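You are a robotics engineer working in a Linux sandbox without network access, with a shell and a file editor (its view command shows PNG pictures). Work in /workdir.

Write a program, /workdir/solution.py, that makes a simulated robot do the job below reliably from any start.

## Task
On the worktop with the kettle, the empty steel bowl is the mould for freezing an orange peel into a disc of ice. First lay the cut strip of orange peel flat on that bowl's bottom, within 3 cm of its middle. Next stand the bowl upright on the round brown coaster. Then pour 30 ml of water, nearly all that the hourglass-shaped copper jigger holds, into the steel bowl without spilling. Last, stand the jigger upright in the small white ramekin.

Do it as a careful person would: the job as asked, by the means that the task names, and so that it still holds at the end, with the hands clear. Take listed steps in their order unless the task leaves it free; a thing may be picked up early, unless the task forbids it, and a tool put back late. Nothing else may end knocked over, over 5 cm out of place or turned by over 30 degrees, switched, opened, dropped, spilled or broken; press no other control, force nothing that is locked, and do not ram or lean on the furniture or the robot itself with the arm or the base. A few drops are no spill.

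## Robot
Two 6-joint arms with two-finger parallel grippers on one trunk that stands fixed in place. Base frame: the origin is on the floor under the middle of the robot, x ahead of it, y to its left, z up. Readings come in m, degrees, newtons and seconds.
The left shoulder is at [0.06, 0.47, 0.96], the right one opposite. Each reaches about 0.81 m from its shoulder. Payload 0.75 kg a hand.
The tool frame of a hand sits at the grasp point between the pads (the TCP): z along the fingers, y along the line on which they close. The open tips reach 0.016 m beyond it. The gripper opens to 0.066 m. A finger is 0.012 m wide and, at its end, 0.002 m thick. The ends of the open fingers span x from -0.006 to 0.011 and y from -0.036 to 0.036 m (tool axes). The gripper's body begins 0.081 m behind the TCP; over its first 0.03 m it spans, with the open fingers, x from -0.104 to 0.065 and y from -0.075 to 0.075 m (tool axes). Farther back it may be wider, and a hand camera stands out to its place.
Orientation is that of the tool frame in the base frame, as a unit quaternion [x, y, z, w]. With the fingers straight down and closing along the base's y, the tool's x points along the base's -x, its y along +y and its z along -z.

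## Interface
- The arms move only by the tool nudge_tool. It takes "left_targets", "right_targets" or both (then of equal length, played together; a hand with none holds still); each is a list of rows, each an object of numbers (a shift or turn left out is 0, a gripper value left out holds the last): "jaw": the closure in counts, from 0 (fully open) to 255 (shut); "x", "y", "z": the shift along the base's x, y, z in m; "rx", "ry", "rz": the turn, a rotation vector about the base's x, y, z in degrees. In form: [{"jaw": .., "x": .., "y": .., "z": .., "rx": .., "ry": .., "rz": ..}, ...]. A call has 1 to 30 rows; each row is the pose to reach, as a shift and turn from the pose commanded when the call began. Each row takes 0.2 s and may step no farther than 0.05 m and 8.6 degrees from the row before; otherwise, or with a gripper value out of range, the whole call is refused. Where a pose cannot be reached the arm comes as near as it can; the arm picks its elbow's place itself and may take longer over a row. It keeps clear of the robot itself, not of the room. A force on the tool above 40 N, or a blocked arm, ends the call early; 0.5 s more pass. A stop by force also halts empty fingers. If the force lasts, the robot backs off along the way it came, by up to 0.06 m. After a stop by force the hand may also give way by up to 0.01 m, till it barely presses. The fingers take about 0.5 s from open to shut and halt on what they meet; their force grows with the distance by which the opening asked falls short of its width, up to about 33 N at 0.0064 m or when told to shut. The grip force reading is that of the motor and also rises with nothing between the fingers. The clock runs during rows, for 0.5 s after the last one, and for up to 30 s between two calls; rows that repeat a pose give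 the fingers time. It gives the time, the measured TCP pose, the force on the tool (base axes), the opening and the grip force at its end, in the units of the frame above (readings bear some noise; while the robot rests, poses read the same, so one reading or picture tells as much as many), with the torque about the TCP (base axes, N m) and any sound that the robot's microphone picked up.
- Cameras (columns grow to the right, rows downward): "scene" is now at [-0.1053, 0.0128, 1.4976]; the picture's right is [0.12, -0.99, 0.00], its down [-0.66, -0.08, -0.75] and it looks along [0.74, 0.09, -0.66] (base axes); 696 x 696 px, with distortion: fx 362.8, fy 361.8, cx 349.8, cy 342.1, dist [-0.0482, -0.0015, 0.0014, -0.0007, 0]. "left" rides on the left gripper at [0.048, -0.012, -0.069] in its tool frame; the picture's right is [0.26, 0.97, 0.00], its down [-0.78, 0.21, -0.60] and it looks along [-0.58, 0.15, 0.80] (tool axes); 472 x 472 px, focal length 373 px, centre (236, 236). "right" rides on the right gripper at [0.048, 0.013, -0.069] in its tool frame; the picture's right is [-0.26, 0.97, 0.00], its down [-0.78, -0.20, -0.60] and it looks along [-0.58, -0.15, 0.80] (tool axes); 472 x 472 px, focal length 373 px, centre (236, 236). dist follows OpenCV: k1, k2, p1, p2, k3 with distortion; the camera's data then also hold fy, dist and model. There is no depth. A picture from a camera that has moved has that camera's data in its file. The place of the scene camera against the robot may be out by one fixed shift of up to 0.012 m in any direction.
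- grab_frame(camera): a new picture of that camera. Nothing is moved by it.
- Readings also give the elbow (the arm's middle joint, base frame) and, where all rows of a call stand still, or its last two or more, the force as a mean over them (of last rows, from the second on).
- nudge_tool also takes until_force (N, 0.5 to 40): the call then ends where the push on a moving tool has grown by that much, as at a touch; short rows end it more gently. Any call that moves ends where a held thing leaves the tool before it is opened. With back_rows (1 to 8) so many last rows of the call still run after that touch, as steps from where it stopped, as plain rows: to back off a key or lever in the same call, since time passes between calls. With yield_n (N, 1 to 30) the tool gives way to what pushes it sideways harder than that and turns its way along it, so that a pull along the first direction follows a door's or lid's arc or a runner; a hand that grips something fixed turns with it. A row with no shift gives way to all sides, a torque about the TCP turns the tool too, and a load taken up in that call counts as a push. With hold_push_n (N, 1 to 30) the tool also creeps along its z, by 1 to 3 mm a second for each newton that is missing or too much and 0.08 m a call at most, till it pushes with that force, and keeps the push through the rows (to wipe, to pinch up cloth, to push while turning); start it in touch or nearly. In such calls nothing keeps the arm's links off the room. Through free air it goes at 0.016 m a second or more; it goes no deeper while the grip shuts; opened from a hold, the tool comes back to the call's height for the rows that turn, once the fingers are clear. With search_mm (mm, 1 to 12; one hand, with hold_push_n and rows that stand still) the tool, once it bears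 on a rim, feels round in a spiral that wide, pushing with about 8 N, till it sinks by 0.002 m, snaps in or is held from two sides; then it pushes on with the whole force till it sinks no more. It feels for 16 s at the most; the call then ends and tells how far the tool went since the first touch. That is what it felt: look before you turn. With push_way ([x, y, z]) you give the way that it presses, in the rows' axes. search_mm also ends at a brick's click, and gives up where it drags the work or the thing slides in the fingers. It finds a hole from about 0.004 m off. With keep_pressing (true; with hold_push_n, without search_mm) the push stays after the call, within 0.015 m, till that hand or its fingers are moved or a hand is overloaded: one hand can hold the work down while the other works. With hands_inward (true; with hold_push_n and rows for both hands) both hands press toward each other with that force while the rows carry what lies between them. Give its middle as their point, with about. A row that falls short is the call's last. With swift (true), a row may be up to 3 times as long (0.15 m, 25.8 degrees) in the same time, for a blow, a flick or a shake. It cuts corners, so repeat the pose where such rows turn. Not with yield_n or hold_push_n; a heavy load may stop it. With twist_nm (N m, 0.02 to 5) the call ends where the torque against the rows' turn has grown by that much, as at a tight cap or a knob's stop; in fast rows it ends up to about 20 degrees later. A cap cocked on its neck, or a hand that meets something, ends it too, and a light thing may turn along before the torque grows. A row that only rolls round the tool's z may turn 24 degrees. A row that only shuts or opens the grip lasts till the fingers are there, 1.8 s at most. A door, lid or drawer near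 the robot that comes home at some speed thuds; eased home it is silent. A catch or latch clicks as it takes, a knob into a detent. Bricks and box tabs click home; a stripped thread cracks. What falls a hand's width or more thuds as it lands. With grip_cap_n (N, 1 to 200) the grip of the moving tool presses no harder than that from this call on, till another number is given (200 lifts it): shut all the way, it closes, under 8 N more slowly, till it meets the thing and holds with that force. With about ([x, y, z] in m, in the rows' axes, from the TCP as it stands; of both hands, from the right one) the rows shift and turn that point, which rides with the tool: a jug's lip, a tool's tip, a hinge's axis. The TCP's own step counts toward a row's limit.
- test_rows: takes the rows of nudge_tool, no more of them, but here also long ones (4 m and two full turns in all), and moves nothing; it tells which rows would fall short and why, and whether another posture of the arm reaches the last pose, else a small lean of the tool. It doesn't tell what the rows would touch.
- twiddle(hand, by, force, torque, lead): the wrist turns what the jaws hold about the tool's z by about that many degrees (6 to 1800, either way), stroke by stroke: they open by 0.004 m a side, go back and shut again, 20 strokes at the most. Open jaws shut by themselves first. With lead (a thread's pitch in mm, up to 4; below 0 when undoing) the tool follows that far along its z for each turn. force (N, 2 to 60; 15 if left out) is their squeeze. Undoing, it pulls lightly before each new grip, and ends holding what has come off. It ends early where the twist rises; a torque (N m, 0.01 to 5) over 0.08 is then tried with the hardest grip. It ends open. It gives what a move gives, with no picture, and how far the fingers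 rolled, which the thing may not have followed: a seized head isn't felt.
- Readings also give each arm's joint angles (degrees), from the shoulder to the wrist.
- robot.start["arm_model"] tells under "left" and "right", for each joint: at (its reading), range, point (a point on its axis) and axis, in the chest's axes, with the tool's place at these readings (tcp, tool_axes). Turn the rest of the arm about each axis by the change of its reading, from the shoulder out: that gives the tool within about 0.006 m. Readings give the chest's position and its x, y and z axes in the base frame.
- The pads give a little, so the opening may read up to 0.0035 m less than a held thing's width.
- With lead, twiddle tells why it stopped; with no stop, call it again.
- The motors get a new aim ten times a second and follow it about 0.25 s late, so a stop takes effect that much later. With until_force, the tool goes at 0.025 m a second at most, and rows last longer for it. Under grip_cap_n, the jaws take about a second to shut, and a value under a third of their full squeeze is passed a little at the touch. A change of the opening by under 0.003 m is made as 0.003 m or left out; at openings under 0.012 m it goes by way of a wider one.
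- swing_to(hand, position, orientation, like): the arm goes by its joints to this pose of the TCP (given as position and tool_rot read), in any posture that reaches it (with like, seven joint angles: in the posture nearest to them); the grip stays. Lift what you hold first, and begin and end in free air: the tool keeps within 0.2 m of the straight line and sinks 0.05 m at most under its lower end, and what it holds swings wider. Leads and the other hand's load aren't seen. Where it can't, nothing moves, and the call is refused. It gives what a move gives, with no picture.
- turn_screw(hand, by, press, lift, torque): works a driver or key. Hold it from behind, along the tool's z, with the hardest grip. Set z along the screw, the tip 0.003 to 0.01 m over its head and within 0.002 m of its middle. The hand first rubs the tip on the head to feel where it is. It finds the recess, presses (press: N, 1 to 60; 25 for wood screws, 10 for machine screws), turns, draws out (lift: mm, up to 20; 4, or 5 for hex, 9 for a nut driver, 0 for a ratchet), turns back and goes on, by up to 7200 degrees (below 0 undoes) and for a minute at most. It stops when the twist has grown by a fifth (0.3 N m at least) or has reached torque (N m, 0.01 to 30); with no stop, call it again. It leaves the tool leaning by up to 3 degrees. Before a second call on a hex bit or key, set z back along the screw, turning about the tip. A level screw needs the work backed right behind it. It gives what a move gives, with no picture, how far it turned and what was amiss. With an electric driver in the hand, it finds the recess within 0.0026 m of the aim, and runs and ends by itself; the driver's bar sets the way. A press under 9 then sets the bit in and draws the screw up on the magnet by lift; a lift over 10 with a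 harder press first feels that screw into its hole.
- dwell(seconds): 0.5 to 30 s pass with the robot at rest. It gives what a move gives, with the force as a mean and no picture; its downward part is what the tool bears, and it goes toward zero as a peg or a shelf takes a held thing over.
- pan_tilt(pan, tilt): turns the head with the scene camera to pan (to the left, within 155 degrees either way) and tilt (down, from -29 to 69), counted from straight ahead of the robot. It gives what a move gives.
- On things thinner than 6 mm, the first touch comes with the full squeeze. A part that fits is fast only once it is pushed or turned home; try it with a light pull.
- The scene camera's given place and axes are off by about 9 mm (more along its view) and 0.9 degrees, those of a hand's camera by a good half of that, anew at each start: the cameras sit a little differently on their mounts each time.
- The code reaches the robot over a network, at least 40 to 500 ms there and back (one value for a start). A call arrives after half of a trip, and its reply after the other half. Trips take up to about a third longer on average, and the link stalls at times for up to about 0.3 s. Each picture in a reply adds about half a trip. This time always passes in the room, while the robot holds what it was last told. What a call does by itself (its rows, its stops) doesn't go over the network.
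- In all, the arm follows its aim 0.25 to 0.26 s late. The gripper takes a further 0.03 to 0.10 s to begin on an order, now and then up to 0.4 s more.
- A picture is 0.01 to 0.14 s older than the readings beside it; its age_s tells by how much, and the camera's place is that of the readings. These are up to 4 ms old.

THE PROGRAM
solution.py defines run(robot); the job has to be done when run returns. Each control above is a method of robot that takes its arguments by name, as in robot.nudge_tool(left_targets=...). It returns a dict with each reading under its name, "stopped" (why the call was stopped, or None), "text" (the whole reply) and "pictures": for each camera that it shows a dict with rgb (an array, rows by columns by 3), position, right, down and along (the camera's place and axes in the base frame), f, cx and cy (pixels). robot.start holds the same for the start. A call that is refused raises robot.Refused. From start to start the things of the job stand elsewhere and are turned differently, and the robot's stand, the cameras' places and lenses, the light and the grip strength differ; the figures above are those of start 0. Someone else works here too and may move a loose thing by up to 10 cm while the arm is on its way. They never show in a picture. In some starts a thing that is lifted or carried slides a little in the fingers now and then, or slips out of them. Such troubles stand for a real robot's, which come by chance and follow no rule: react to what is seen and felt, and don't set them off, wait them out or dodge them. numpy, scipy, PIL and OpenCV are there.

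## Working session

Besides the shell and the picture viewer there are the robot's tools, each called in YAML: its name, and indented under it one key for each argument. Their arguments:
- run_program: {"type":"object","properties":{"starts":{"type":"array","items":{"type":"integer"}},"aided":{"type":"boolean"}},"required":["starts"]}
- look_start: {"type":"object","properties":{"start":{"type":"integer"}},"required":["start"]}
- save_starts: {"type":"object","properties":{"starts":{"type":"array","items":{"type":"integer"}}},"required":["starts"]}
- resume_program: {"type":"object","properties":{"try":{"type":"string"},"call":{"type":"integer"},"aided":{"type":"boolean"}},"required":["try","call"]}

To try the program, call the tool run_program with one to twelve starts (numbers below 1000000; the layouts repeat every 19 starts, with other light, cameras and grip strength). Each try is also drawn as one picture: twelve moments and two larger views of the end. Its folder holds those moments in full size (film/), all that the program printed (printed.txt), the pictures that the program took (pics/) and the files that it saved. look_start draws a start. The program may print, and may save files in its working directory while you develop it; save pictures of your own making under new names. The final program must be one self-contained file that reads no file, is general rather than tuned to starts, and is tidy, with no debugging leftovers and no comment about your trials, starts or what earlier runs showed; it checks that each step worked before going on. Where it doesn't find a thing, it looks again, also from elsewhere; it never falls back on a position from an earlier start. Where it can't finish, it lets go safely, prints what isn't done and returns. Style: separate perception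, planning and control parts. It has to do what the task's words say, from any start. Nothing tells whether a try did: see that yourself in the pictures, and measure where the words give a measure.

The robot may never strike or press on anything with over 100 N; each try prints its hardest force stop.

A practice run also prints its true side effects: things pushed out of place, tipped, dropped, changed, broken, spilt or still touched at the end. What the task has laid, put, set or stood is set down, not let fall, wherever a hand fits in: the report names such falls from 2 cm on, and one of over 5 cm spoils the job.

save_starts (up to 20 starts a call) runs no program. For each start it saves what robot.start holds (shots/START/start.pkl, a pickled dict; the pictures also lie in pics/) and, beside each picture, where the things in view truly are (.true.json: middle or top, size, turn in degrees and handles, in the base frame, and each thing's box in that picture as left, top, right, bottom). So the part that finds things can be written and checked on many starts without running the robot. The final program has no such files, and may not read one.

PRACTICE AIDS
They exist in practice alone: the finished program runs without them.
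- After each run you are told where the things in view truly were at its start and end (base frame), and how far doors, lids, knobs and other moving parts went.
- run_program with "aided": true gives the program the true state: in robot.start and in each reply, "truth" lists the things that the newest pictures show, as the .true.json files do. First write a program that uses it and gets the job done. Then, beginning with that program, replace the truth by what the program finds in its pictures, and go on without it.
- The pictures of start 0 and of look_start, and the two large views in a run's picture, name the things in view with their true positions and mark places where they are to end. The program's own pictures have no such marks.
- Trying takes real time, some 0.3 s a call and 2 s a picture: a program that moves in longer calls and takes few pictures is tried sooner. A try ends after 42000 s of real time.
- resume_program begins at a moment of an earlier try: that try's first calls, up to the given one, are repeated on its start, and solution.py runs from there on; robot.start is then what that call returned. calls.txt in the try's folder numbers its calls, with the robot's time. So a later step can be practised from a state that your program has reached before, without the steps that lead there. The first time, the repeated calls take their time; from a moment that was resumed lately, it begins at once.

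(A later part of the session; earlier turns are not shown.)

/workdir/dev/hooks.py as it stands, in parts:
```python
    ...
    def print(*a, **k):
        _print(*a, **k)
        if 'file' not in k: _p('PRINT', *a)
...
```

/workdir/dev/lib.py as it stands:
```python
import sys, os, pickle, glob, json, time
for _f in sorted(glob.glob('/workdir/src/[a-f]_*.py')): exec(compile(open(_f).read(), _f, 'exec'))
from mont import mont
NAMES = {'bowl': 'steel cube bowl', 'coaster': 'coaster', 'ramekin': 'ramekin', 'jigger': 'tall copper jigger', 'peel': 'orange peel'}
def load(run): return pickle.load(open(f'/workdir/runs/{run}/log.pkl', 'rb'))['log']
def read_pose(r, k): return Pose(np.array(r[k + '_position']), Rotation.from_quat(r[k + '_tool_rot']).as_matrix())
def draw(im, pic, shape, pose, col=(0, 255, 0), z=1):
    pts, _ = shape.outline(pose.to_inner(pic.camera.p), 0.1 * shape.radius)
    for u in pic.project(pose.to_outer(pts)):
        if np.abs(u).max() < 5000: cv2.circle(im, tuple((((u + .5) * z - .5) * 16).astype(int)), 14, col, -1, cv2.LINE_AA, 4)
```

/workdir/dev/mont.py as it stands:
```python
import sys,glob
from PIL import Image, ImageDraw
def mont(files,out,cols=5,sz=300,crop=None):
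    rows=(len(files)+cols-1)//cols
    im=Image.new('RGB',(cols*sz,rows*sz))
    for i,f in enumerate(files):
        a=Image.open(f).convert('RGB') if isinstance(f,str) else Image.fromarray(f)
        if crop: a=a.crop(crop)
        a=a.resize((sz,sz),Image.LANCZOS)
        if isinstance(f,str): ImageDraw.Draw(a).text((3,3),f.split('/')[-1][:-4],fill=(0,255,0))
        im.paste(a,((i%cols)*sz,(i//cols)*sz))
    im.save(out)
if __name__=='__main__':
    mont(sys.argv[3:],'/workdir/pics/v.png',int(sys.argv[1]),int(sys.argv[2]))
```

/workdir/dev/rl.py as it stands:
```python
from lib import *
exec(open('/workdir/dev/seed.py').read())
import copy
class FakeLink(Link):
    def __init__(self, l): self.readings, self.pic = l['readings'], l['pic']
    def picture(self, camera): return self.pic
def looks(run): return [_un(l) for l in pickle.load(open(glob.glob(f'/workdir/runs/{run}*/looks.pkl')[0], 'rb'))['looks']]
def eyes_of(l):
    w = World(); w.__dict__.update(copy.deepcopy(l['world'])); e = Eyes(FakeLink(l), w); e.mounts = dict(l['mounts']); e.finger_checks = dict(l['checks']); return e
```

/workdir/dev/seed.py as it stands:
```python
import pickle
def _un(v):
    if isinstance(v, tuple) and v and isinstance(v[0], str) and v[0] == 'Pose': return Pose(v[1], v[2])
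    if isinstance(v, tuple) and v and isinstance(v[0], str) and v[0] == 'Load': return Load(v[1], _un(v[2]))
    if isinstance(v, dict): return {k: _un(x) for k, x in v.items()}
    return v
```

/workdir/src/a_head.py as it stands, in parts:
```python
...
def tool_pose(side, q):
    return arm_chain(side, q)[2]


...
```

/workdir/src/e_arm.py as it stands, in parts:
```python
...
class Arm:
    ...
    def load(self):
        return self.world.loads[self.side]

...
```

View /workdir/runs/026_start115/film.png

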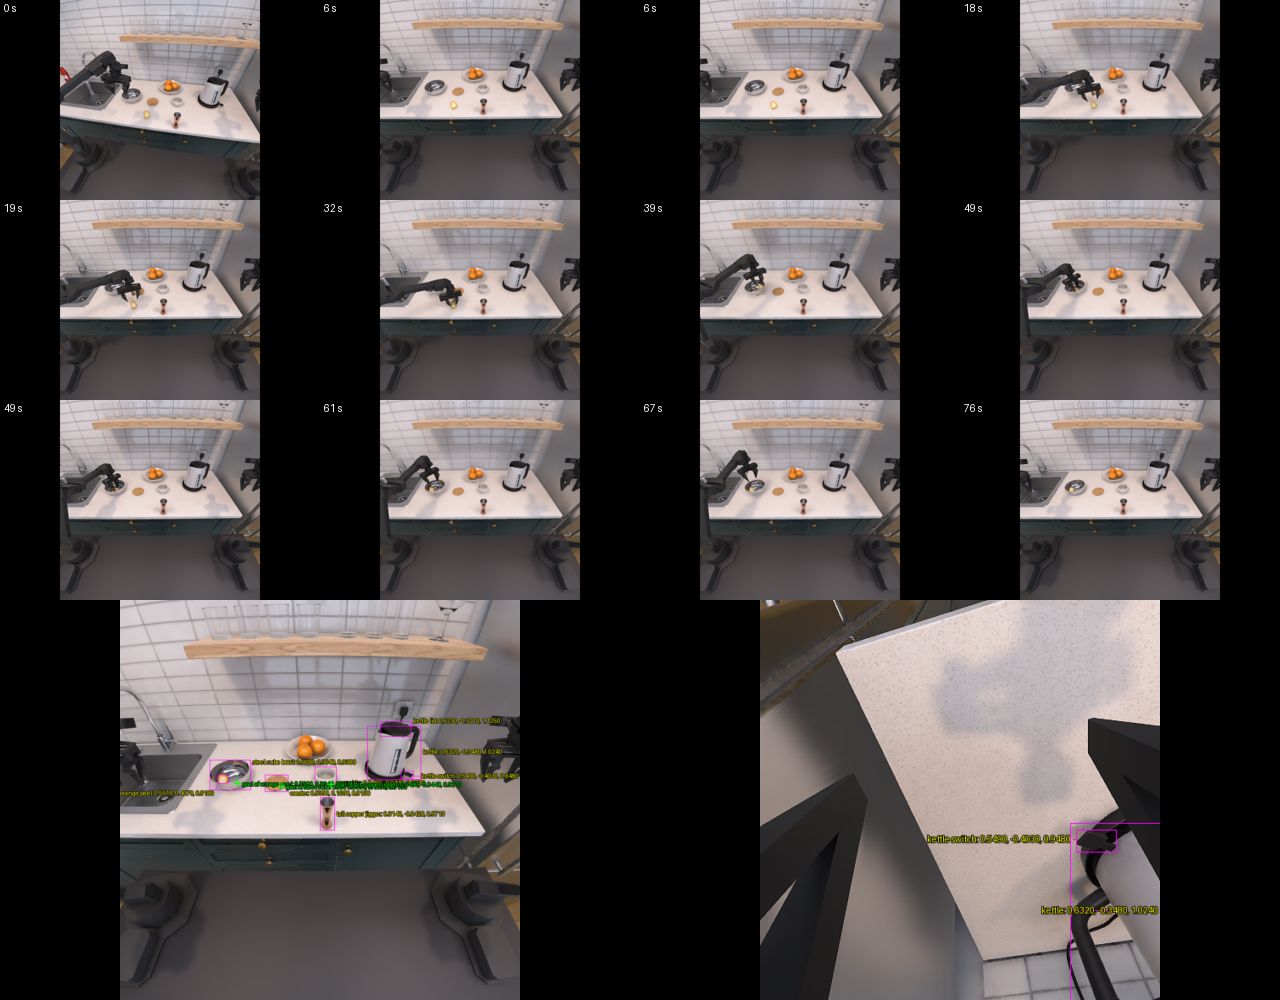

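```bash
cd /workdir; ls runs/026_start115/pics | grep png; sed -n 45,60p runs/026_start115/calls.txt | cut -c1-200; cd dev; python3 - <<'EOF'
from rl import *
for l in looks('026_start115'):
    t = l['truth'].get('orange peel'); print(l['call'], l['camera'], {k: t[k] for k in t if k != 'name'})
EOF
cd ..; python3 dev/mont.py 3 472 $(ls runs/026_start115/pics/*left.png | tail -6)
```

```text
000_left.png
000_right.png
000_scene.png
002_scene.png
003_left.png
005_right.png
007_scene.png
008_scene.png
012_left.png
017_scene.png
018_left.png
020_left.png
033_left.png
035_left.png
037_left.png
044_scene.png
045_left.png
046_left.png
053_scene.png
064_left.png
45 48.0 s nudge_tool
46 48.8 s nudge_tool
47 48.8 s grab_frame
48 49.9 s nudge_tool
49 50.6 s nudge_tool
50 51.4 s nudge_tool
51 52.1 s nudge_tool
52 52.9 s nudge_tool
53 55.2 s nudge_tool
54 56.6 s nudge_tool
55 57.7 s nudge_tool
56 58.9 s nudge_tool
57 58.9 s grab_frame
58 60.6 s nudge_tool
59 61.6 s nudge_tool
60 63.1 s nudge_tool
2 scene {'centre': [0.38, 0.18, 0.914], 'corners': [[0.41, 0.18, 0.915], [0.405, 0.201, 0.918], [0.348, 0.185, 0.916], [0.366, 0.156, 0.917]], 'top_z': 0.919, 'at': 2}
3 left {'centre': [0.38, 0.18, 0.914], 'corners': [[0.41, 0.18, 0.915], [0.405, 0.201, 0.918], [0.348, 0.185, 0.916], [0.366, 0.156, 0.917]], 'top_z': 0.919, 'at': 3}
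5 right {'centre': [0.38, 0.18, 0.914], 'corners': [[0.41, 0.18, 0.915], [0.405, 0.201, 0.918], [0.348, 0.185, 0.916], [0.366, 0.156, 0.917]], 'top_z': 0.919, 'at': 5}
8 scene {'centre': [0.38, 0.18, 0.914], 'corners': [[0.41, 0.18, 0.915], [0.405, 0.201, 0.918], [0.348, 0.185, 0.916], [0.366, 0.156, 0.917]], 'top_z': 0.919, 'at': 8}
11 left {'centre': [0.38, 0.18, 0.914], 'corners': [[0.41, 0.18, 0.915], [0.405, 0.201, 0.918], [0.348, 0.185, 0.916], [0.366, 0.156, 0.917]], 'top_z': 0.919, 'at': 11}
15 scene {'centre': [0.38, 0.18, 0.914], 'corners': [[0.41, 0.18, 0.915], [0.405, 0.201, 0.918], [0.348, 0.185, 0.916], [0.366, 0.156, 0.917]], 'top_z': 0.919, 'at': 15}
16 left {'centre': [0.38, 0.18, 0.914], 'corners': [[0.41, 0.18, 0.915], [0.405, 0.201, 0.918], [0.348, 0.185, 0.916], [0.366, 0.156, 0.917]], 'top_z': 0.919, 'at': 16}
18 left {'centre': [0.38, 0.18, 0.914], 'corners': [[0.41, 0.18, 0.915], [0.405, 0.201, 0.918], [0.348, 0.185, 0.916], [0.366, 0.156, 0.917]], 'top_z': 0.919, 'at': 18}
39 scene {'centre': [0.563, 0.362, 0.986], 'corners': [[0.589, 0.378, 0.986], [0.574, 0.393, 0.986], [0.534, 0.35, 0.988], [0.552, 0.333, 0.987]], 'top_z': 0.998, 'at': 39}
40 left {'centre': [0.563, 0.362, 0.986], 'corners': [[0.589, 0.378, 0.986], [0.574, 0.393, 0.986], [0.534, 0.35, 0.988], [0.552, 0.333, 0.987]], 'top_z': 0.998, 'at': 40}
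47 scene {'centre': [0.557, 0.365, 0.922], 'corners': [[0.583, 0.381, 0.922], [0.568, 0.396, 0.921], [0.528, 0.353, 0.924], [0.546, 0.336, 0.923]], 'top_z': 0.934, 'at': 47}
57 left {'centre': [0.551, 0.407, 0.918], 'corners': [[0.582, 0.404, 0.918], [0.579, 0.424, 0.922], [0.521, 0.416, 0.922], [0.535, 0.385, 0.92]], 'top_z': 0.923, 'at': 57}
```

View /workdir/pics/v.png

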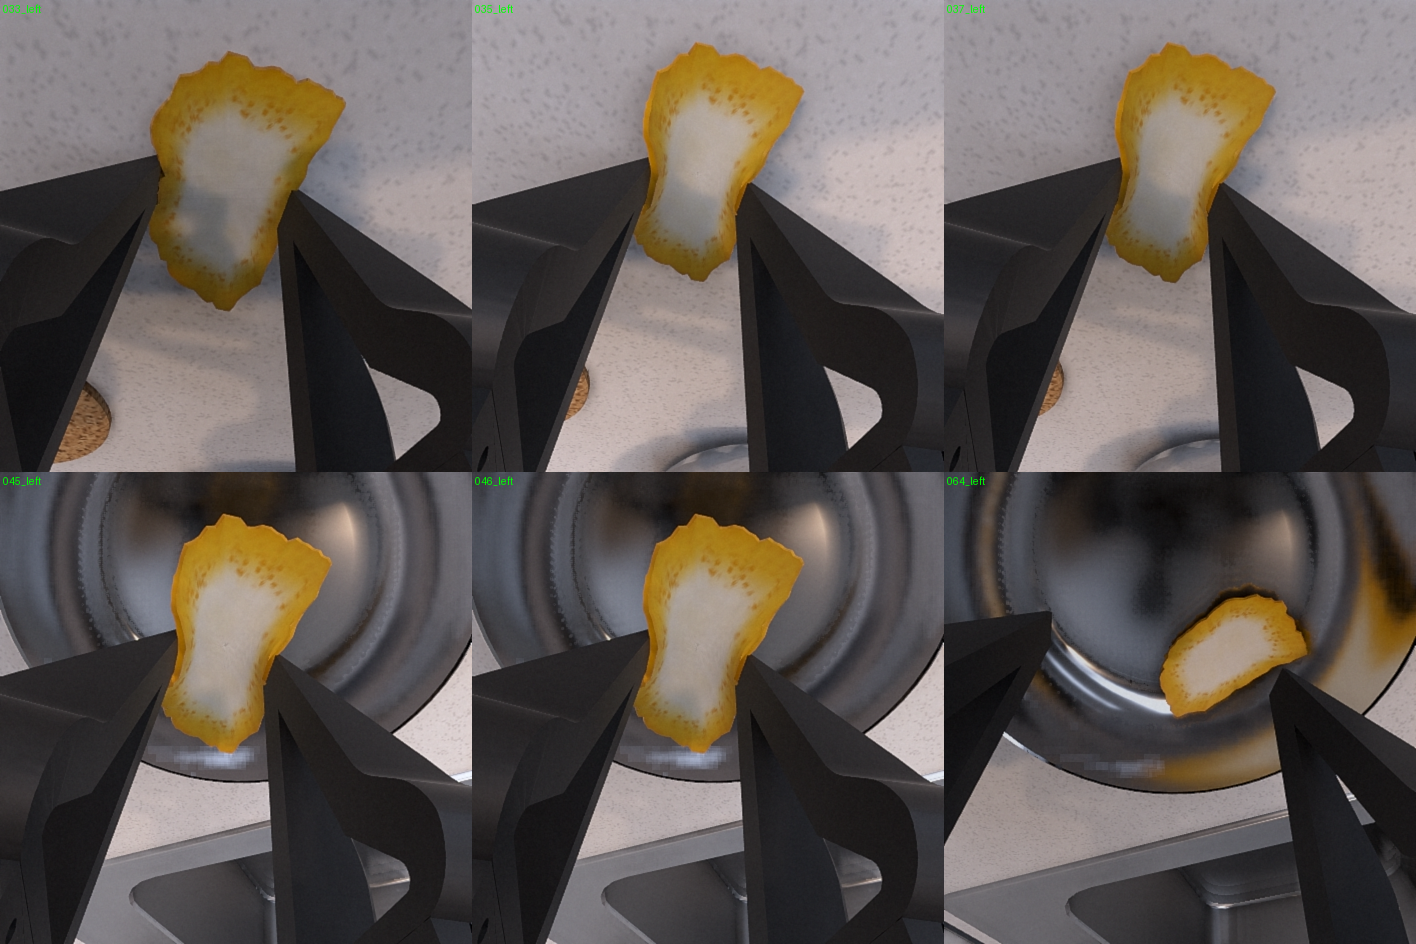

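```bash
cd /workdir; cat > solution.py <<'EOF'
import numpy as np
def run(robot):
    def show(tag):
        r = robot.grab_frame(camera='left'); T = {t['name']: t for t in r.get('truth', [])}; p = T.get('orange peel', {})
        print(tag, p.get('centre'), p.get('corners'), p.get('top_z'))
    show('start'); w0 = robot.start['left_width']; print(robot.start['left_position'], w0)
    ws = np.linspace(w0, 0.0521, int((0.0521 - w0) / 0.0032) + 1)[1:]
    jaws = 255 * (1 - ws / 0.066)
    r = robot.nudge_tool(left_targets=[{'jaw': float(j)} for j in (*jaws, jaws[-1], jaws[-1])], grip_cap_n=200); print(r['left_position'], r['left_width'])
    show('opened')
    for dz in (0.01, 0.025, 0.04):
        r = robot.nudge_tool(left_targets=[{'z': dz * k / 3} for k in (1, 2, 3)]); print(r['left_position'], r['left_width']); show('up')
EOF
```

```text
(no output)
```

resume_program:
  try: "026_start115"
  call: 52
  aided: true

```text
start 115: the program ran to its end; ended at 59 s after 9 calls; force stops 0; side effects: none; picture: runs/027_start115/film.png
truly, at the start (base frame, m): orange peel middle [0.38, 0.18, 0.914]; steel cube bowl middle [0.559, 0.365, 0.938], turned 94.0 degrees; coaster middle [0.539, 0.169, 0.913], turned 123.0 degrees; tall copper jigger middle [0.314, -0.042, 0.971], turned 5.0 degrees; ramekin middle [0.549, -0.044, 0.933], turned 137.0 degrees; kettle switch middle [0.549, -0.403, 0.948], turned to 0.0 degrees (shut 0.0, open 14.0); kettle lid middle [0.623, -0.321, 1.125], turned to -0.0 degrees (shut 0.0, open 82.0); kettle middle [0.632, -0.348, 1.024], turned -70.0 degrees; kettle base middle [0.621, -0.318, 0.921], turned -70.0 degrees
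truly, at the end (base frame, m): orange peel middle [0.555, 0.375, 0.918]; steel cube bowl middle [0.561, 0.364, 0.938], turned 95.0 degrees; coaster middle [0.539, 0.169, 0.913], turned 123.0 degrees; tall copper jigger middle [0.314, -0.042, 0.971], turned 5.0 degrees; ramekin middle [0.549, -0.044, 0.933], turned 137.0 degrees; top sink run drawer middle [0.524, 0.205, 0.787], slid to 0.0 (shut 0.0, open 0.475); orange middle [0.711, 0.053, 0.953]; kettle switch middle [0.549, -0.403, 0.948], turned to 0.0 degrees (shut 0.0, open 14.0); kettle lid middle [0.623, -0.321, 1.125], turned to -0.0 degrees (shut 0.0, open 82.0); second sink run drawer middle [0.524, 0.205, 0.641], slid to 0.0 (shut 0.0, open 0.475); white fruit bowl middle [0.757, 0.035, 0.934], turned -90.0 degrees; orange middle [0.804, 0.051, 0.953]; kettle middle [0.632, -0.348, 1.024], turned -70.0 degrees; orange middle [0.756, -0.011, 0.953]
truly, parts that move: kettle switch turns from 0 (shut) to 14 (open) degrees: 0 at the start, 0 to 0 on the way, 0 at the end; kettle lid turns from 0 (shut) to 82 (open) degrees: -0 at the start, -0 to -0 on the way, -0 at the end; top sink run drawer slides from 0 (shut) to 475 (open) mm: 0 at the start, 0 to 0 on the way, 0 at the end; second sink run drawer slides from 0 (shut) to 475 (open) mm: 0 at the start, 0 to 0 on the way, 0 at the end
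start [0.558, 0.364, 0.917] [[0.584, 0.38, 0.917], [0.569, 0.395, 0.919], [0.528, 0.352, 0.919], [0.549, 0.335, 0.92]] 0.925
[0.5597, 0.3668, 0.9344] 0.0281
[0.5611, 0.3679, 0.9307] 0.0519
opened [0.556, 0.372, 0.919] [[0.578, 0.394, 0.921], [0.559, 0.405, 0.919], [0.53, 0.354, 0.918], [0.551, 0.342, 0.924]] 0.928
[0.5589, 0.3685, 0.9342] 0.0522
up [0.555, 0.374, 0.918] [[0.574, 0.398, 0.919], [0.555, 0.407, 0.921], [0.53, 0.354, 0.919], [0.563, 0.349, 0.922]] 0.924
[0.5585, 0.3688, 0.9517] 0.0522
up [0.555, 0.375, 0.918] [[0.579, 0.393, 0.918], [0.563, 0.406, 0.922], [0.526, 0.361, 0.92], [0.557, 0.347, 0.921]] 0.923
[0.56, 0.3684, 0.9929] 0.0522
up [0.555, 0.375, 0.918] [[0.58, 0.392, 0.918], [0.564, 0.406, 0.921], [0.526, 0.361, 0.92], [0.557, 0.347, 0.921]] 0.923
```

```bash
cd /workdir; cut -c1-230 runs/026_start101/dev.txt
```

```text
[0 0s] >> survey
[2 1s]    put jigger [ 0.487 -0.12   0.954] was None
[2 1s] look scene ('jigger',) j(12 -7) | jW:0.61/0.96/1.00
[3 1s] look left ()  | d(0 1 -0)(0.4 0.0 -0.8) je(-0.0 0.0 0.0 0.3 0.2 0.9) | 
[5 6s]    travel left [0.28  0.498 1.16 ] err (-1 -1 1) q [  8. -24.  94.  -1. 108.   8.]
[6 6s] look right ()  | d(2 10 1)(3.0 -0.6 -0.0) je(-0.1 -0.1 -0.1 3.1 -0.5 1.0) | 
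[7 8s]    travel right [ 0.28  -0.498  1.16 ] err (1 0 -1) q [ -8. -24.  94.   0. 108.  -7.]
[9 8s]    put peel [0.439 0.127 0.915] was None
[9 8s]    put bowl [0.442 0.284 0.966] was None
[9 8s]    put coaster [0.546 0.065 0.917] was None
[9 8s]    put jigger [ 0.49  -0.12   0.965] was None
[9 8s]    put ramekin [ 0.605 -0.101  0.954] was None
[9 8s] look scene ('peel', 'bowl', 'coaster', 'jigger', 'ramekin') p(10 -3) b(7 -2) c(8 -4) j(11 -6) r(9 -5) | bW:0.54/0.92/1.00 cW:0.68/0.98/1.00 jW:0.60/0.96/1.00 rW:0.37/0.81/0.71
[9 8s] >> lay_peel
[10 13s]    jaws (0.066,) 0.066 0.2
[12 17s]    travel left [0.286 0.265 1.138] err (-2 0 0) q [-45. -27. 105.   4.  74.  -8.]
[13 17s] look left ('peel', 'bowl', 'coaster') p(5 0) b(4 3) c(4 1) r(5 1) | d(2 -0 0)(0.0 -0.5 0.0) je(0.1 0.1 0.0 0.5 -0.2 0.9) | b:0.52/0.91/0.57 c:0.65/0.98/1.00 r:0.50/0.90/1.00
[13 17s] >> pick_peel
[14 19s]    jaws (0.064,) 0.066 0.1
[16 23s]    travel left [0.435 0.13  0.991] err (-1 0 -5) q [-42.  31.  59.   0.  90. -69.]
[17 23s] look scene ('peel',) p(6 1) b(4 3) c(5 1) j(8 -2) r(5 0) | j:0.59/0.96/1.00 b:0.47/0.93/0.62 c:0.61/0.98/0.60 r:0.36/0.79/0.72
[18 23s] look left ('peel',) b(2 3) | d(1 1 1)(-0.1 -0.2 -0.3) je(0.2 0.1 0.1 0.5 -0.4 1.3) | c:- b:0.40/0.91/0.28
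[19 26s]    glide left [0.434 0.131 0.972] err (1 -1 -0) 0.3
[20 26s] look left ('peel',) p(3 3) b(2 4) | d(-1 -1 1)(-0.1 -0.0 0.2) je(0.1 0.0 0.1 0.4 -0.3 1.1) | c:- b:0.27/0.90/0.19
[22 29s]    glide left [0.433 0.133 0.938] err (0 -1 0) 0.3
[29 35s]    lower True err (-1 1 0)
[30 38s]    jaws (np.float64(0.02627095935834718), 7) 0.032 4.7
[32 41s] !!! time: 40.7 | left_position: [0.4315, 0.133, 0.9456] | left_tool_rot: [-0.232, 0.973, 0.008, -0.006] | left_ft_force: [4.4, -4.5, 3.1] | left_wrist_torque: [0.15, 0.08, 0.0] | left_width: 0.0277 | left_gripper_force: 1
[35 43s]    glide left [0.434 0.134 0.951] err (1 -1 -2) 0.0
[40 49s]    travel left [0.438 0.29  1.007] err (-0 1 -0) q [-25.  12.  85.   0.  84. -66.]
[41 49s] look scene ('bowl',) b(2 4) c(3 3) j(6 -1) r(4 2) | held tilt 0.2 true None err (3 3 10) | j:0.61/0.96/1.00 b:0.46/0.92/0.81 c:0.67/0.99/1.00 r:0.38/0.82/0.71
[42 49s] look left ('bowl',)  | d(-0 -0 -0)(-0.0 0.1 -0.1) je(0.1 0.0 0.1 0.4 -0.2 1.0) | held tilt 0.3 true None err (2 3 11) | b:0.30/0.99/0.12 bW:0.14/0.46/0.21
[44 51s]    glide left [0.438 0.29  1.007] err (-1 -0 -2) 0.3
[47 55s]    glide left [0.438 0.29  0.943] err (0 2 -1) 0.3
[48 55s] look scene ('bowl',) b(2 4) c(3 2) j(6 -1) r(4 1) | held tilt 0.1 true None err (2 3 10) | j:0.62/0.96/1.00 b:0.48/0.93/0.51 c:0.67/0.98/1.00 r:0.38/0.81/0.72
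[53 60s]    lower False err (0 -0 -0)
[53 60s] >> let_go
[53 60s]    put peel [0.438 0.29  0.917] was None
[54 63s]    jaws (np.float64(0.05178493226391197),) 0.0518 0.1
[56 66s]    glide left [0.439 0.29  1.009] err (1 -0 -0) 0.2
[57 68s]    jaws (0.066,) 0.0657 0.1
[58 68s] look left ('peel', 'bowl') p(2 4) b(2 3) | d(1 -1 0)(-0.1 -0.2 -0.2) je(0.0 0.1 0.1 0.4 -0.3 1.1) | b:0.43/1.00/0.27
[58 68s] >> stand_bowl
[58 68s] >> find
[59 68s] look scene ('bowl',) p(4 4) b(2 3) c(2 1) j(6 -2) r(4 0) | j:0.62/0.96/1.00 b:0.45/0.91/0.74 c:0.66/0.98/1.00 r:0.37/0.81/0.72
[59 68s] >> pick_bowl
[60 70s]    jaws (0.04,) 0.0396 0.0
[61 72s]    travel left [0.362 0.325 1.012] err (1 -1 2) q [-26.  -8. 108.   0.  73. -90.]
[62 72s] look scene ('bowl',) p(5 3) b(1 3) c(2 1) j(6 -2) r(3 0) | j:0.62/0.96/1.00 b:0.44/0.90/0.70 c:0.66/0.98/1.00 r:0.38/0.82/0.71
[63 72s] look left ('bowl',) b(2 2) | d(-0 -0 -0)(-0.3 0.1 0.4) je(0.1 0.0 0.1 0.1 -0.4 0.8) | b:0.30/0.71/0.20
[65 75s]    glide left [0.364 0.324 0.993] err (-0 -0 -1) 0.3
[66 75s] look left ('bowl',) b(2 2) | d(0 -0 0)(-0.1 -0.2 0.0) je(0.1 0.0 0.1 0.1 -0.6 0.9) | b:0.41/1.00/0.19
[68 78s]    glide left [0.367 0.322 0.957] err (-1 0 1) 0.2
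[69 81s]    jaws (0, 7) 0.004 6.7
[70 83s]    jaws (0,) 0.004 29.2
[72 85s]    glide left [0.366 0.323 0.985] err (-1 1 -1) 0.3
[73 85s] look scene ('coaster',) c(2 0) j(6 -3) r(3 -1) | held tilt 2.2 true 1 err (2 2 -1) | j:0.62/0.96/1.00 c:0.66/0.98/1.00 r:0.37/0.81/0.72
[75 91s]    travel left [0.485 0.12  0.995] err (1 -2 -3) q [-40.  42.  39.  -0.  96. -94.]
[76 91s] look scene ('coaster',) j(6 -3) r(4 -1) | held tilt 2.2 true 2 err (5 0 -0) | j:0.62/0.96/1.00 c:- cW:- r:0.33/0.77/0.71
[78 94s]    glide left [0.481 0.122 0.978] err (1 0 1) 0.2
[83 98s]    lower True err (0 1 17)
[83 98s] >> let_go
[83 98s]    put bowl [0.545 0.071 0.933] was None
[84 101s]    jaws (0.025,) 0.0248 0.1
[86 103s]    glide left [0.477 0.127 1.034] err (-0 1 5) 0.7
[87 103s] look left ('bowl',)  | d(-0 -1 0)(-0.3 0.1 -0.1) je(0.1 0.0 0.1 -0.0 -0.6 1.0) | b:0.28/0.72/0.13 bW:0.19/0.80/0.13 c:0.02/0.11/0.38
[88 106s]    jaws (0.066,) 0.0657 0.0
[91 112s]    travel left [0.457 0.121 1.061] err (-1 -1 0) q [-41.  28.  50.  -0.  90.  -2.]
[92 112s] look left ('bowl', 'peel') b(4 -2) r(5 -1) | d(1 -0 -1)(0.0 -0.2 0.0) je(0.1 0.1 0.2 0.3 -0.8 1.0) | b:0.50/0.87/0.74 r:0.46/0.88/0.63
[94 118s]    travel left [0.28  0.498 1.16 ] err (-0 1 1) q [  8. -24.  94.  -1. 108.   7.]
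[94 118s] >> find
[95 118s] look scene ('bowl',) b(4 -2) j(6 -3) r(4 -1) | j:0.62/0.96/1.00 b:0.58/0.94/1.00 r:0.35/0.80/0.71
[95 118s] >> pour_water
[95 118s] >> stand_bowl
[95 118s] >> find
[96 118s] look scene ('bowl',) b(4 -2) j(6 -3) r(4 -1) | j:0.62/0.96/1.00 b:0.54/0.92/1.00 r:0.36/0.80/0.71
[96 118s] >> pick_jigger
[96 118s] >> find
[97 118s] look scene ('jigger',) b(4 -1) j(6 -3) r(4 -1) | j:0.62/0.96/1.00 b:0.55/0.94/1.00 r:0.35/0.80/0.72
[98 121s]    travel left [0.28  0.498 1.16 ] err (-1 1 1) q [  8. -24.  94.   0. 108.   8.]
[99 122s]    jaws (0.066,) 0.066 0.2
[101 126s]    travel right [ 0.346 -0.213  1.136] err (-1 3 1) q [ 44. -12.  93.  -3.  71.   7.]
[102 126s] look right ('jigger', 'ramekin') b(3 -1) j(3 -1) r(2 -1) | d(5 -7 -1)(-0.6 -0.4 -0.7) je(-1.1 -0.3 0.2 2.5 -0.5 0.4) | j:0.59/0.95/1.00 r:0.42/0.80/0.76 b:0.39/0.90/0.51
[103 128s]    jaws (0.066,) 0.066 0.0
[104 130s]    travel right [ 0.441 -0.129  1.069] err (-2 1 -2) q [42. 23. 57. -0. 88.  1.]
[105 130s] look right ('jigger',) b(3 0) j(4 -1) r(3 0) | d(1 -1 0)(0.1 -0.2 0.1) je(-1.3 -0.2 0.2 2.5 -0.7 0.0) | j:0.40/0.77/1.00 r:0.41/0.78/0.43 b:0.45/0.87/0.49
[105 130s]    water height 0.10575000000000001
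[106 132s]    jaws (0.066,) 0.066 0.0
[107 133s]    travel right [ 0.437 -0.13   1.08 ] err (-1 1 0) q [42. 25. 52. -0. 93.  1.]
[108 133s] look right ('jigger',) b(4 0) j(4 -0) r(4 0) | d(0 -0 -0)(0.0 0.0 -0.0) je(-1.3 -0.2 0.2 2.6 -0.7 -0.0) | j:0.43/0.78/1.00 r:0.43/0.78/0.49 b:0.44/0.85/0.51
[108 133s]    water height 0.10475000000000001
[108 133s] WATER 37.56307269894552
[108 133s] PRINT water 37.56307269894552
[109 135s]    jaws (0.052,) 0.0521 0.1
[112 141s]    travel right [ 0.412 -0.129  1.006] err (-0 -0 6) q [ 57.   4. 114. -74.  34.  95.]
[113 141s] look scene ('jigger',) b(4 0) j(4 -0) r(4 0) | j:0.50/0.94/0.57 b:0.55/0.94/1.00 r:0.34/0.79/0.71
[114 141s] look right ('jigger',) b(2 -1) j(2 -1) r(2 -1) | d(1 -1 1)(0.4 0.0 -0.6) je(-1.3 -0.1 0.0 2.7 -0.2 0.4) | j:0.46/0.84/0.78 r:0.26/0.79/0.34 b:0.38/0.95/0.47
[115 144s]    glide right [ 0.41  -0.13   1.006] err (-0 1 0) 0.3
[117 146s]    glide right [ 0.443 -0.12   0.985] err (1 -0 -1) 0.1
[118 146s] look right ('jigger',) b(2 -1) j(2 -1) | d(-0 -0 -0)(-0.1 -0.0 0.1) je(-1.3 -0.2 0.1 2.6 -0.3 0.3) | j:0.53/0.87/0.86 r:0.03/0.37/0.31 b:0.38/0.97/0.23
[120 149s]    glide right [ 0.471 -0.112  0.966] err (-0 -0 -0) 0.1
[121 149s] look right ('jigger',) j(1 -2) | d(1 -0 0)(-0.2 -0.2 -0.1) je(-1.3 -0.1 0.0 2.4 -0.0 0.3) | j:0.49/0.84/0.65 b:- c:-
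[122 150s]    glide right [ 0.47  -0.112  0.966] err (0 0 -2) 0.3
[123 154s]    jaws (0, 7) 0.0231 8.1
[124 155s]    jaws (0,) 0.0228 28.4
[126 158s]    glide right [ 0.47  -0.113  0.983] err (-0 -1 -1) 0.5
[127 158s] look right () b(2 -1) | d(-0 -1 -1)(0.1 0.2 -0.2) je(-1.3 -0.0 0.1 2.6 0.1 0.4) | held tilt 2.3 true 1 err (2 -2 -0) | b:0.34/0.99/0.30
[131 165s]    travel right [0.486 0.036 1.035] err (0 -1 2) q [ 58.  33.  65. -49.  39.  60.]
[132 165s] look scene ('bowl',) b(2 -1) | held tilt 0.2 true 2 err (2 -1 1) | b:0.55/0.96/0.46
[133 165s] look right ('bowl',) b(2 -1) | d(-0 0 0)(0.0 -0.1 0.0) je(-1.2 -0.1 0.0 2.4 0.1 0.4) | held tilt 0.5 true 2 err (2 -1 1) | b:0.36/0.95/0.35
[136 169s] look right ('bowl',) b(2 -1) | d(-2 1 1)(0.2 0.2 0.1) je(-1.1 -0.1 -0.0 2.7 0.1 0.4) | held tilt 25.8 true 23 err (2 0 1) | b:0.33/0.86/0.48
[137 169s] look scene ('bowl',) b(2 -1) | held tilt 25.8 true 23 err (2 0 1) | b:0.51/0.95/0.38
[142 180s] >> stand_jigger
[145 184s]    travel right [ 0.605 -0.099  1.034] err (-0 -0 2) q [ 42.  32.  68. -53.  36.  63.]
[146 184s] look scene ('ramekin',) b(2 -1) r(0 -2) | held tilt 0.2 true 4 err (1 -1 2) | b:0.51/0.92/1.00 r:0.26/0.72/0.46
[147 184s] look right ('ramekin',)  | d(-0 0 0)(0.2 0.0 -0.0) je(-1.1 -0.1 0.0 2.6 0.1 0.5) | held tilt 0.4 true 4 err (2 -1 2) | rW:0.17/0.72/0.13
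[148 187s]    glide right [ 0.604 -0.099  0.987] err (1 1 -0) 0.3
[156 194s]    lower True err (1 -0 2)
[156 194s] >> let_go
[156 194s]    put jigger [ 0.604 -0.098  0.92 ] was None
[157 196s]    jaws (0.046,) 0.0465 0.0
[160 200s]    glide right [ 0.605 -0.098  0.985] err (-1 -1 -1) 0.5
[162 202s]    glide right [ 0.54  -0.111  1.021] err (-0 0 1) 0.7
[163 202s] look right ('jigger',) j(2 -3) r(-0 -2) | d(1 -1 -1)(0.1 0.0 -0.3) je(-1.2 -0.0 -0.0 2.5 0.3 0.7) | j:0.44/0.89/0.76 r:0.19/0.55/0.46
[164 204s]    travel right [ 0.541 -0.112  1.111] err (-3 3 -0) q [ 47.  18.  75. -49.  43.  59.]
[165 204s] look scene ('jigger',) b(1 -1) j(2 -3) r(-0 -2) | j:0.22/0.60/0.49 b:0.53/0.93/1.00 r:0.32/0.80/0.62
[165 204s] PRINT Done.
```

```bash
cd /workdir; grep -v "jaws\|>> find" runs/026_start116/dev.txt | cut -c1-190 | sed -n '12,200p'; cd dev; python3 - <<'EOF'
from rl import *
np.set_printoptions(suppress=True, linewidth=200, precision=2)
M = pickle.load(open('../runs/026_start101/looks.pkl','rb'))['moves']
for c, s, aim, lead, q, F, w in M:
    if 70 <= c <= 86: print(c, (aim - q)[:5], lead[:5], 'aimz %.1f z %.1f' % (1000 * tool_pose(s, aim).p[2], 1000 * tool_pose(s, q).p[2]), F, w)
EOF
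```

```text
[10 12s]    put ramekin [ 0.528 -0.249  0.954] was None
[10 12s] look scene ('peel', 'bowl', 'coaster', 'jigger', 'ramekin') p(5 -4) b(8 -3) c(3 -5) j(5 -6) r(3 -7) | bW:0.62/0.99/1.00 cW:0.68/0.98/1.00 jW:0.58/0.92/1.00 rW:0.39/0.77/1.00
[10 12s] >> lay_peel
[14 22s]    travel left [0.321 0.187 1.135] err (2 -1 -1) q [-49. -12.  93.   3.  71.  -6.]
[15 22s] look left ('peel', 'bowl', 'coaster') p(3 -5) b(6 -5) c(3 -5) r(4 -8) | d(1 -0 1)(-0.2 -0.5 -0.2) je(0.2 -0.2 -0.1 -1.7 -0.9 -2.1) | c:0.65/0.98/1.00 b:0.50/0.94/0.54 r:0.31/0.84/0.
[15 22s] >> pick_peel
[19 31s]    travel left [0.376 0.021 0.992] err (-1 -1 0) q [-66.  42.  44.  30.  95.  91.]
[20 31s] look scene ('peel',) b(7 -5) j(5 -7) r(4 -8) | j:0.57/0.92/1.00 r:0.39/0.79/1.00 b:0.66/0.99/1.00
[21 31s] look left ('peel',) p(3 -5) c(2 -4) | d(1 -0 -0)(-0.1 -0.1 -0.0) je(0.2 -0.2 -0.1 -1.7 -0.9 -2.1) | c:0.48/0.97/0.55
[23 34s]    glide left [0.375 0.022 0.972] err (-0 -1 -0) 0.4
[24 34s] look left ('peel',) p(3 -5) c(2 -4) | d(0 -0 1)(-0.1 -0.1 0.0) je(0.2 -0.3 -0.1 -1.6 -0.9 -2.2) | c:0.48/0.98/0.35
[28 39s]    glide left [0.375 0.022 0.939] err (0 2 -0) 0.3
[34 44s]    lower True err (-2 -1 -1)
[37 49s] !!! time: 49.2 | left_position: [0.3747, 0.0271, 0.9435] | left_tool_rot: [0.948, 0.161, 0.264, -0.069] | left_ft_force: [6.3, -13.8, 2.9] | left_wrist_torque: [0.26, 0.25, 0.18] | 
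[39 50s]    glide left [0.374 0.022 0.953] err (0 0 -1) 0.4
[44 59s]    travel left [0.642 0.184 1.009] err (2 -1 -5) q [-29.  48.  31.  11.  73. 159.]
[45 59s] look scene ('bowl',) b(6 -4) c(2 -4) j(4 -6) r(3 -7) | held tilt 0.3 true None err (1 -5 10) | j:0.59/0.93/1.00 c:0.67/0.99/1.00 r:0.39/0.78/1.00 b:0.47/0.98/0.42
[46 59s] look left ('bowl',) b(8 -2) | d(-2 -2 4)(-0.6 0.1 -0.0) je(0.1 -0.7 -0.1 -2.2 -0.5 -2.3) | held tilt 0.6 true None err (-1 -8 13) | b:0.14/0.33/0.28
[49 61s]    glide left [0.644 0.186 1.009] err (-1 1 2) 0.3
[52 66s]    glide left [0.644 0.186 0.945] err (-0 1 -3) 0.3
[53 66s] look scene ('bowl',) b(8 -2) c(2 -4) j(5 -6) r(4 -7) | held tilt 0.3 true None err (-0 -7 10) | j:0.60/0.93/1.00 c:0.66/0.99/1.00 r:0.39/0.77/1.00 b:0.47/0.99/0.27
[55 68s]    lower True err (-0 1 16)
[55 68s] >> let_go
[55 68s]    put peel [0.652 0.186 0.933] was None
[59 74s]    glide left [0.643 0.187 1.029] err (0 0 -2) 0.3
[61 76s] look left ('peel', 'bowl') p(8 -3) b(8 -3) | d(5 2 -3)(0.9 -0.9 -0.5) je(0.3 -0.2 0.1 -1.2 -1.6 -1.5) | b:0.42/0.92/0.60
[61 76s] >> stand_bowl
[62 76s] look scene ('bowl',) p(9 -2) b(8 -3) c(4 -5) j(6 -7) r(4 -8) | j:0.59/0.93/1.00 c:0.68/0.99/1.00 r:0.38/0.77/1.00 b:0.59/0.97/0.62
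[62 76s] >> pick_bowl
[65 83s]    travel left [0.578 0.22  1.01 ] err (-2 -0 1) q [-26.  36.  46.   1.  83.  89.]
[66 83s] look scene ('bowl',) p(9 -1) b(8 -3) c(4 -5) j(6 -7) r(4 -8) | j:0.59/0.93/1.00 c:0.68/0.99/1.00 r:0.38/0.78/1.00 b:0.57/0.98/0.55
[67 83s] look left ('bowl',) b(7 -4) c(3 -5) | d(-0 1 -0)(-0.1 0.4 0.3) je(0.4 -0.2 -0.0 -1.7 -0.9 -2.0) | b:0.39/0.95/0.31 c:0.60/0.97/0.62 j:- r:-
[69 86s]    glide left [0.581 0.217 0.992] err (-0 -0 -1) 0.2
[70 86s] look left ('bowl',) b(6 -4) c(3 -5) | d(-0 0 -0)(-0.0 0.2 0.0) je(0.4 -0.2 -0.1 -1.8 -0.8 -2.0) | b:0.41/0.90/0.30 c:0.59/0.96/0.67
[72 88s]    glide left [0.588 0.213 0.957] err (0 0 0) 0.3
[76 95s]    glide left [0.587 0.213 0.982] err (1 -0 1) 0.2
[77 95s] look scene ('coaster',) c(3 -5) j(5 -7) r(3 -8) | held tilt 1.6 true 2 err (8 -3 -1) | j:0.59/0.93/1.00 c:0.68/0.99/1.00 r:0.39/0.79/1.00
[80 101s]    travel left [0.427 0.052 0.989] err (0 -0 1) q [-47.  33.  56.  -4.  79. 110.]
[81 101s] look scene ('coaster',) j(5 -7) r(3 -8) | held tilt 1.4 true 1 err (-4 -3 8) | j:0.59/0.93/1.00 c:- cW:- r:0.38/0.79/1.00
[83 103s]    glide left [0.437 0.052 0.974] err (-1 1 -1) 0.4
[90 110s]    lower True err (0 -1 2)
[90 110s] >> let_go
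[90 110s]    put bowl [ 0.464 -0.024  0.919] was None
[93 114s]    glide left [0.43  0.063 1.009] err (-1 -0 0) 0.0
[94 114s] look left ('bowl',) b(3 -7) | d(1 -0 -0)(0.0 -0.3 -0.4) je(0.3 -0.2 -0.1 -1.8 -1.0 -1.5) | b:0.38/0.85/0.24
[98 123s]    travel left [0.39  0.042 1.058] err (1 1 0) q [-52.  32.  44.   0.  92.  -2.]
[99 123s] look left ('bowl', 'peel') b(5 -6) j(4 -6) r(2 -7) | d(1 -0 -1)(-0.0 -0.1 0.0) je(0.3 -0.2 -0.1 -1.8 -1.1 -1.7) | j:0.21/0.61/0.60 b:0.46/0.81/0.68 r:0.42/0.90/0.48
[101 128s]    travel left [0.28  0.498 1.16 ] err (1 0 -1) q [  8. -24.  95.  -1. 107.   8.]
[102 128s] look scene ('bowl',) b(5 -6) j(4 -6) r(2 -7) | j:0.59/0.94/1.00 b:0.55/0.92/1.00 r:0.39/0.79/1.00
[102 128s] >> pour_water
[102 128s] >> stand_bowl
[103 128s] look scene ('bowl',) b(5 -5) j(4 -7) r(2 -7) | j:0.59/0.94/1.00 b:0.55/0.92/1.00 r:0.38/0.78/1.00
[103 128s] >> pick_jigger
[104 128s] look scene ('jigger',) b(5 -5) j(4 -7) r(2 -8) | j:0.59/0.94/1.00 b:0.54/0.92/1.00 r:0.39/0.79/1.00
[105 131s]    travel left [0.28  0.498 1.16 ] err (-1 1 0) q [  7. -24.  94.   0. 108.   7.]
[108 136s]    travel right [ 0.289 -0.289  1.134] err (-1 -0 -2) q [ 41. -30. 108.  -4.  73.   8.]
[109 136s] look right ('jigger', 'ramekin') b(5 -6) j(4 -7) r(2 -8) | d(1 -1 0)(-0.4 -0.4 0.3) je(0.3 0.0 0.1 -1.6 -0.6 -3.0) | j:0.53/0.90/1.00 r:0.43/0.77/1.00 b:0.31/0.81/0.27 c:-
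[112 142s]    travel right [ 0.427 -0.155  1.074] err (2 -0 -1) q [ 41.  26.  50.  -0. 102.   1.]
[113 142s] look right ('jigger',) b(6 -5) j(5 -7) r(3 -8) | d(1 1 -3)(-0.0 -0.0 0.3) je(0.4 0.2 0.2 -1.6 -0.9 -3.1) | j:0.27/0.56/1.00 b:0.37/0.79/0.45 r:0.18/0.43/0.42
[113 142s]    water height 0.10600000000000001
[115 145s]    travel right [ 0.415 -0.164  1.08 ] err (1 3 -2) q [41. 16. 66. -0. 89.  1.]
[116 145s] look right ('jigger',) b(6 -5) j(5 -6) r(3 -8) | d(-0 -0 -0)(-0.1 0.0 -0.3) je(0.4 0.2 0.2 -1.7 -0.8 -2.7) | j:0.38/0.70/1.00 r:0.40/0.74/0.51 b:0.33/0.77/0.49
[116 145s]    water height 0.10500000000000001
[116 145s] WATER 37.79385009702281
[116 145s] PRINT water 37.79385009702281
[120 153s]    travel right [ 0.439 -0.204  1.006] err (-0 2 -1) q [  16.    8.  110.   69.   55. -103.]
[121 153s] look scene ('jigger',) b(6 -5) j(5 -6) r(3 -8) | j:0.59/0.94/1.00 b:0.57/0.90/1.00 r:0.25/0.75/0.37
[122 153s] look right ('jigger',) b(6 -3) j(6 -5) | d(0 -1 4)(0.1 -0.6 0.7) je(0.1 -0.0 -0.3 -2.0 0.1 -3.1) | j:0.38/0.80/0.77 b:0.29/0.86/0.64 c:-
[123 156s]    glide right [ 0.44  -0.203  1.006] err (-1 -1 -1) 0.2
[125 158s]    glide right [ 0.446 -0.169  0.985] err (-1 0 -1) 0.2
[126 158s]    put bowl [ 0.465 -0.012  0.971] was [ 0.472 -0.022  0.916]
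[126 158s] look right ('jigger',) b(-2 7) j(5 -5) | d(0 -0 0)(-0.1 -0.3 0.1) je(0.1 -0.1 -0.3 -2.1 -0.0 -3.2) | j:0.49/0.87/0.81 b:0.18/0.58/0.34 c:-
[128 161s]    glide right [ 0.451 -0.14   0.966] err (-0 -1 1) 0.3
[129 161s] look right ('jigger',) j(6 -5) | d(0 1 -0)(-0.1 -0.2 0.1) je(0.2 -0.0 -0.4 -2.1 -0.0 -3.4) | j:0.50/0.87/0.53 c:- b:-
[130 162s]    glide right [ 0.451 -0.14   0.966] err (1 1 -0) 0.4
[134 169s]    glide right [ 0.45  -0.139  0.984] err (0 2 1) 0.2
[135 169s] look right () b(0 10) | d(-1 0 -1)(-0.2 -0.1 0.3) je(0.2 -0.0 -0.4 -2.2 0.1 -3.5) | held tilt 0.6 true 3 err (4 -4 4) | c:- b:0.31/0.83/0.37
[139 174s]    travel right [ 0.454 -0.069  1.038] err (-3 -0 3) q [ 35.  14.  93.  59.  37. -75.]
[140 174s] look scene ('bowl',) b(1 1) r(4 -6) | held tilt 0.1 true 3 err (4 -5 3) | b:0.54/0.91/0.80 r:0.26/0.78/0.34
[141 174s] look right ('bowl',)  | d(0 -0 0)(0.0 0.0 -0.1) je(0.2 -0.0 -0.3 -1.9 0.0 -3.3) | held tilt 0.8 true 3 err (5 -6 3) | bW:0.44/0.98/0.18
[144 178s] look right ('bowl',) b(2 -0) | d(-4 2 0)(0.3 0.8 0.6) je(0.4 0.0 -0.3 -1.2 0.6 -3.3) | held tilt 25.3 true 28 err (1 -2 2) | b:0.36/0.93/0.27
[145 178s] look scene ('bowl',) b(3 -1) r(4 -6) | held tilt 25.3 true 28 err (2 -3 2) | b:0.55/0.91/0.72 r:0.30/0.79/0.44
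[150 188s] >> stand_jigger
[152 192s]    travel right [ 0.539 -0.248  1.039] err (-1 -1 1) q [ 14.   7. 104.  65.  32. -79.]
[153 192s] look scene ('ramekin',) b(2 -2) r(4 -6) | held tilt 0.4 true 2 err (3 -4 3) | b:0.59/0.92/1.00 r:0.34/0.66/0.84
[154 192s] look right ('ramekin',)  | d(-1 0 -1)(-0.1 0.1 0.2) je(0.3 0.0 -0.3 -1.8 0.2 -3.2) | held tilt 0.3 true 2 err (3 -3 2) | rW:0.06/0.30/0.14
[156 195s]    glide right [ 0.538 -0.247  0.991] err (-0 -1 -1) 0.5
[163 201s]    lower True err (1 1 2)
[163 201s] >> let_go
[163 201s]    put jigger [ 0.539 -0.25   0.92 ] was None
[166 205s]    glide right [ 0.539 -0.247  0.99 ] err (2 -0 1) 0.5
[168 208s]    glide right [ 0.498 -0.295  1.028] err (-0 -0 1) 0.2
[169 208s] look right ('jigger',) j(4 -4) r(4 -5) | d(1 -1 -0)(-0.1 -0.1 -0.2) je(0.2 0.0 -0.3 -1.8 -0.1 -3.2) | j:0.44/0.85/0.66 r:0.23/0.59/0.26
[170 210s]    travel right [ 0.498 -0.296  1.119] err (2 1 -0) q [  8.  -6. 105.  56.  42. -68.]
[171 210s] look scene ('jigger',) b(3 -2) j(5 -5) r(4 -5) | j:0.35/0.75/1.00 b:0.59/0.93/1.00 r:0.27/0.56/0.74
[171 210s] PRINT Done.
70 [ 0.42  1.23  0.66 -0.64 -0.93] [ 0.12  0.7   0.35 -0.2  -0.3 ] aimz 945.4 z 955.8 [0.0, 0.3, 5.6] 0.004
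71 [ 0.4  -1.13  0.09 -0.46 -0.54] [ 0.12 -0.7  -0.35 -0.2   0.3 ] aimz 976.4 z 970.0 [2.1, -1.1, -11.8] 0.004
72 [ 0.39 -1.   -0.25 -0.49 -0.33] [ 0.12 -0.7  -0.35 -0.2   0.3 ] aimz 992.2 z 984.8 [3.2, -2.7, -11.5] 0.004
74 [ 0.03  0.87 -0.85 -0.55  0.23] [-0.12  0.7  -0.35  0.2   0.3 ] aimz 989.9 z 992.5 [-14.4, 11.1, -7.7] 0.004
75 [ 0.06 -0.44  0.95 -0.74 -0.67] [-0.12  0.7  -0.35 -0.2   0.3 ] aimz 991.6 z 992.3 [3.3, -2.7, 3.1] 0.004
77 [ 0.15 -2.83  1.11 -0.64 -0.92] [-0.12 -0.7   0.35 -0.2  -0.3 ] aimz 993.5 z 972.3 [26.1, -22.2, 3.5] 0.004
78 [ 0.28 -3.12  1.84 -0.6  -1.51] [ 0.12 -0.7   0.35 -0.2  -0.3 ] aimz 999.8 z 979.8 [25.6, -22.3, 3.2] 0.004
79 [ 0.03 -3.1   1.81 -0.42 -1.6 ] [-0.12 -0.7   0.35 -0.2  -0.3 ] aimz 996.7 z 976.8 [25.2, -20.5, 2.8] 0.004
80 [ 0.11 -2.44  0.55 -0.54 -0.35] [-0.12 -0.7   0.35 -0.2  -0.3 ] aimz 993.8 z 973.5 [24.0, -19.2, 1.9] 0.004
81 [ 0.44 -0.31 -0.47 -0.7   0.13] [ 0.12  0.7  -0.35 -0.2   0.3 ] aimz 981.2 z 975.7 [-14.3, 11.1, -8.8] 0.004
82 [ 0.47  0.29 -0.16 -0.76 -0.27] [ 0.12  0.7  -0.35 -0.2   0.3 ] aimz 978.2 z 979.9 [-20.6, 16.9, -8.6] 0.004
83 [ 0.22 -1.81  0.23 -0.64 -0.14] [0. 0. 0. 0. 0.] aimz 995.3 z 979.4 [14.3, -12.0, 0.0] 0.004
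84 [ 0.21 -1.77  0.24 -0.6  -0.09] [0. 0. 0. 0. 0.] aimz 995.3 z 979.9 [20.1, -16.4, 4.0] 0.0248
85 [ 0.17 -2.4   1.04 -0.41 -0.58] [ 0.   -0.7  -0.35  0.    0.3 ] aimz 1031.1 z 1014.0 [1.0, 0.0, -6.7] 0.0248
86 [ 0.14 -0.22  0.59 -0.5  -0.25] [ 0.    0.7  -0.35  0.    0.3 ] aimz 1038.5 z 1039.6 [-18.1, 14.8, -10.0] 0.0248
```

```bash
cd /workdir; python3 dev/mont.py 3 472 $(ls runs/026_start101/pics/*left.png | tail -3) $(ls runs/026_start101/pics/*right.png | tail -4 | head -2) $(ls runs/026_start101/pics/*right.png | tail -1)
```

```text
(no output)
```

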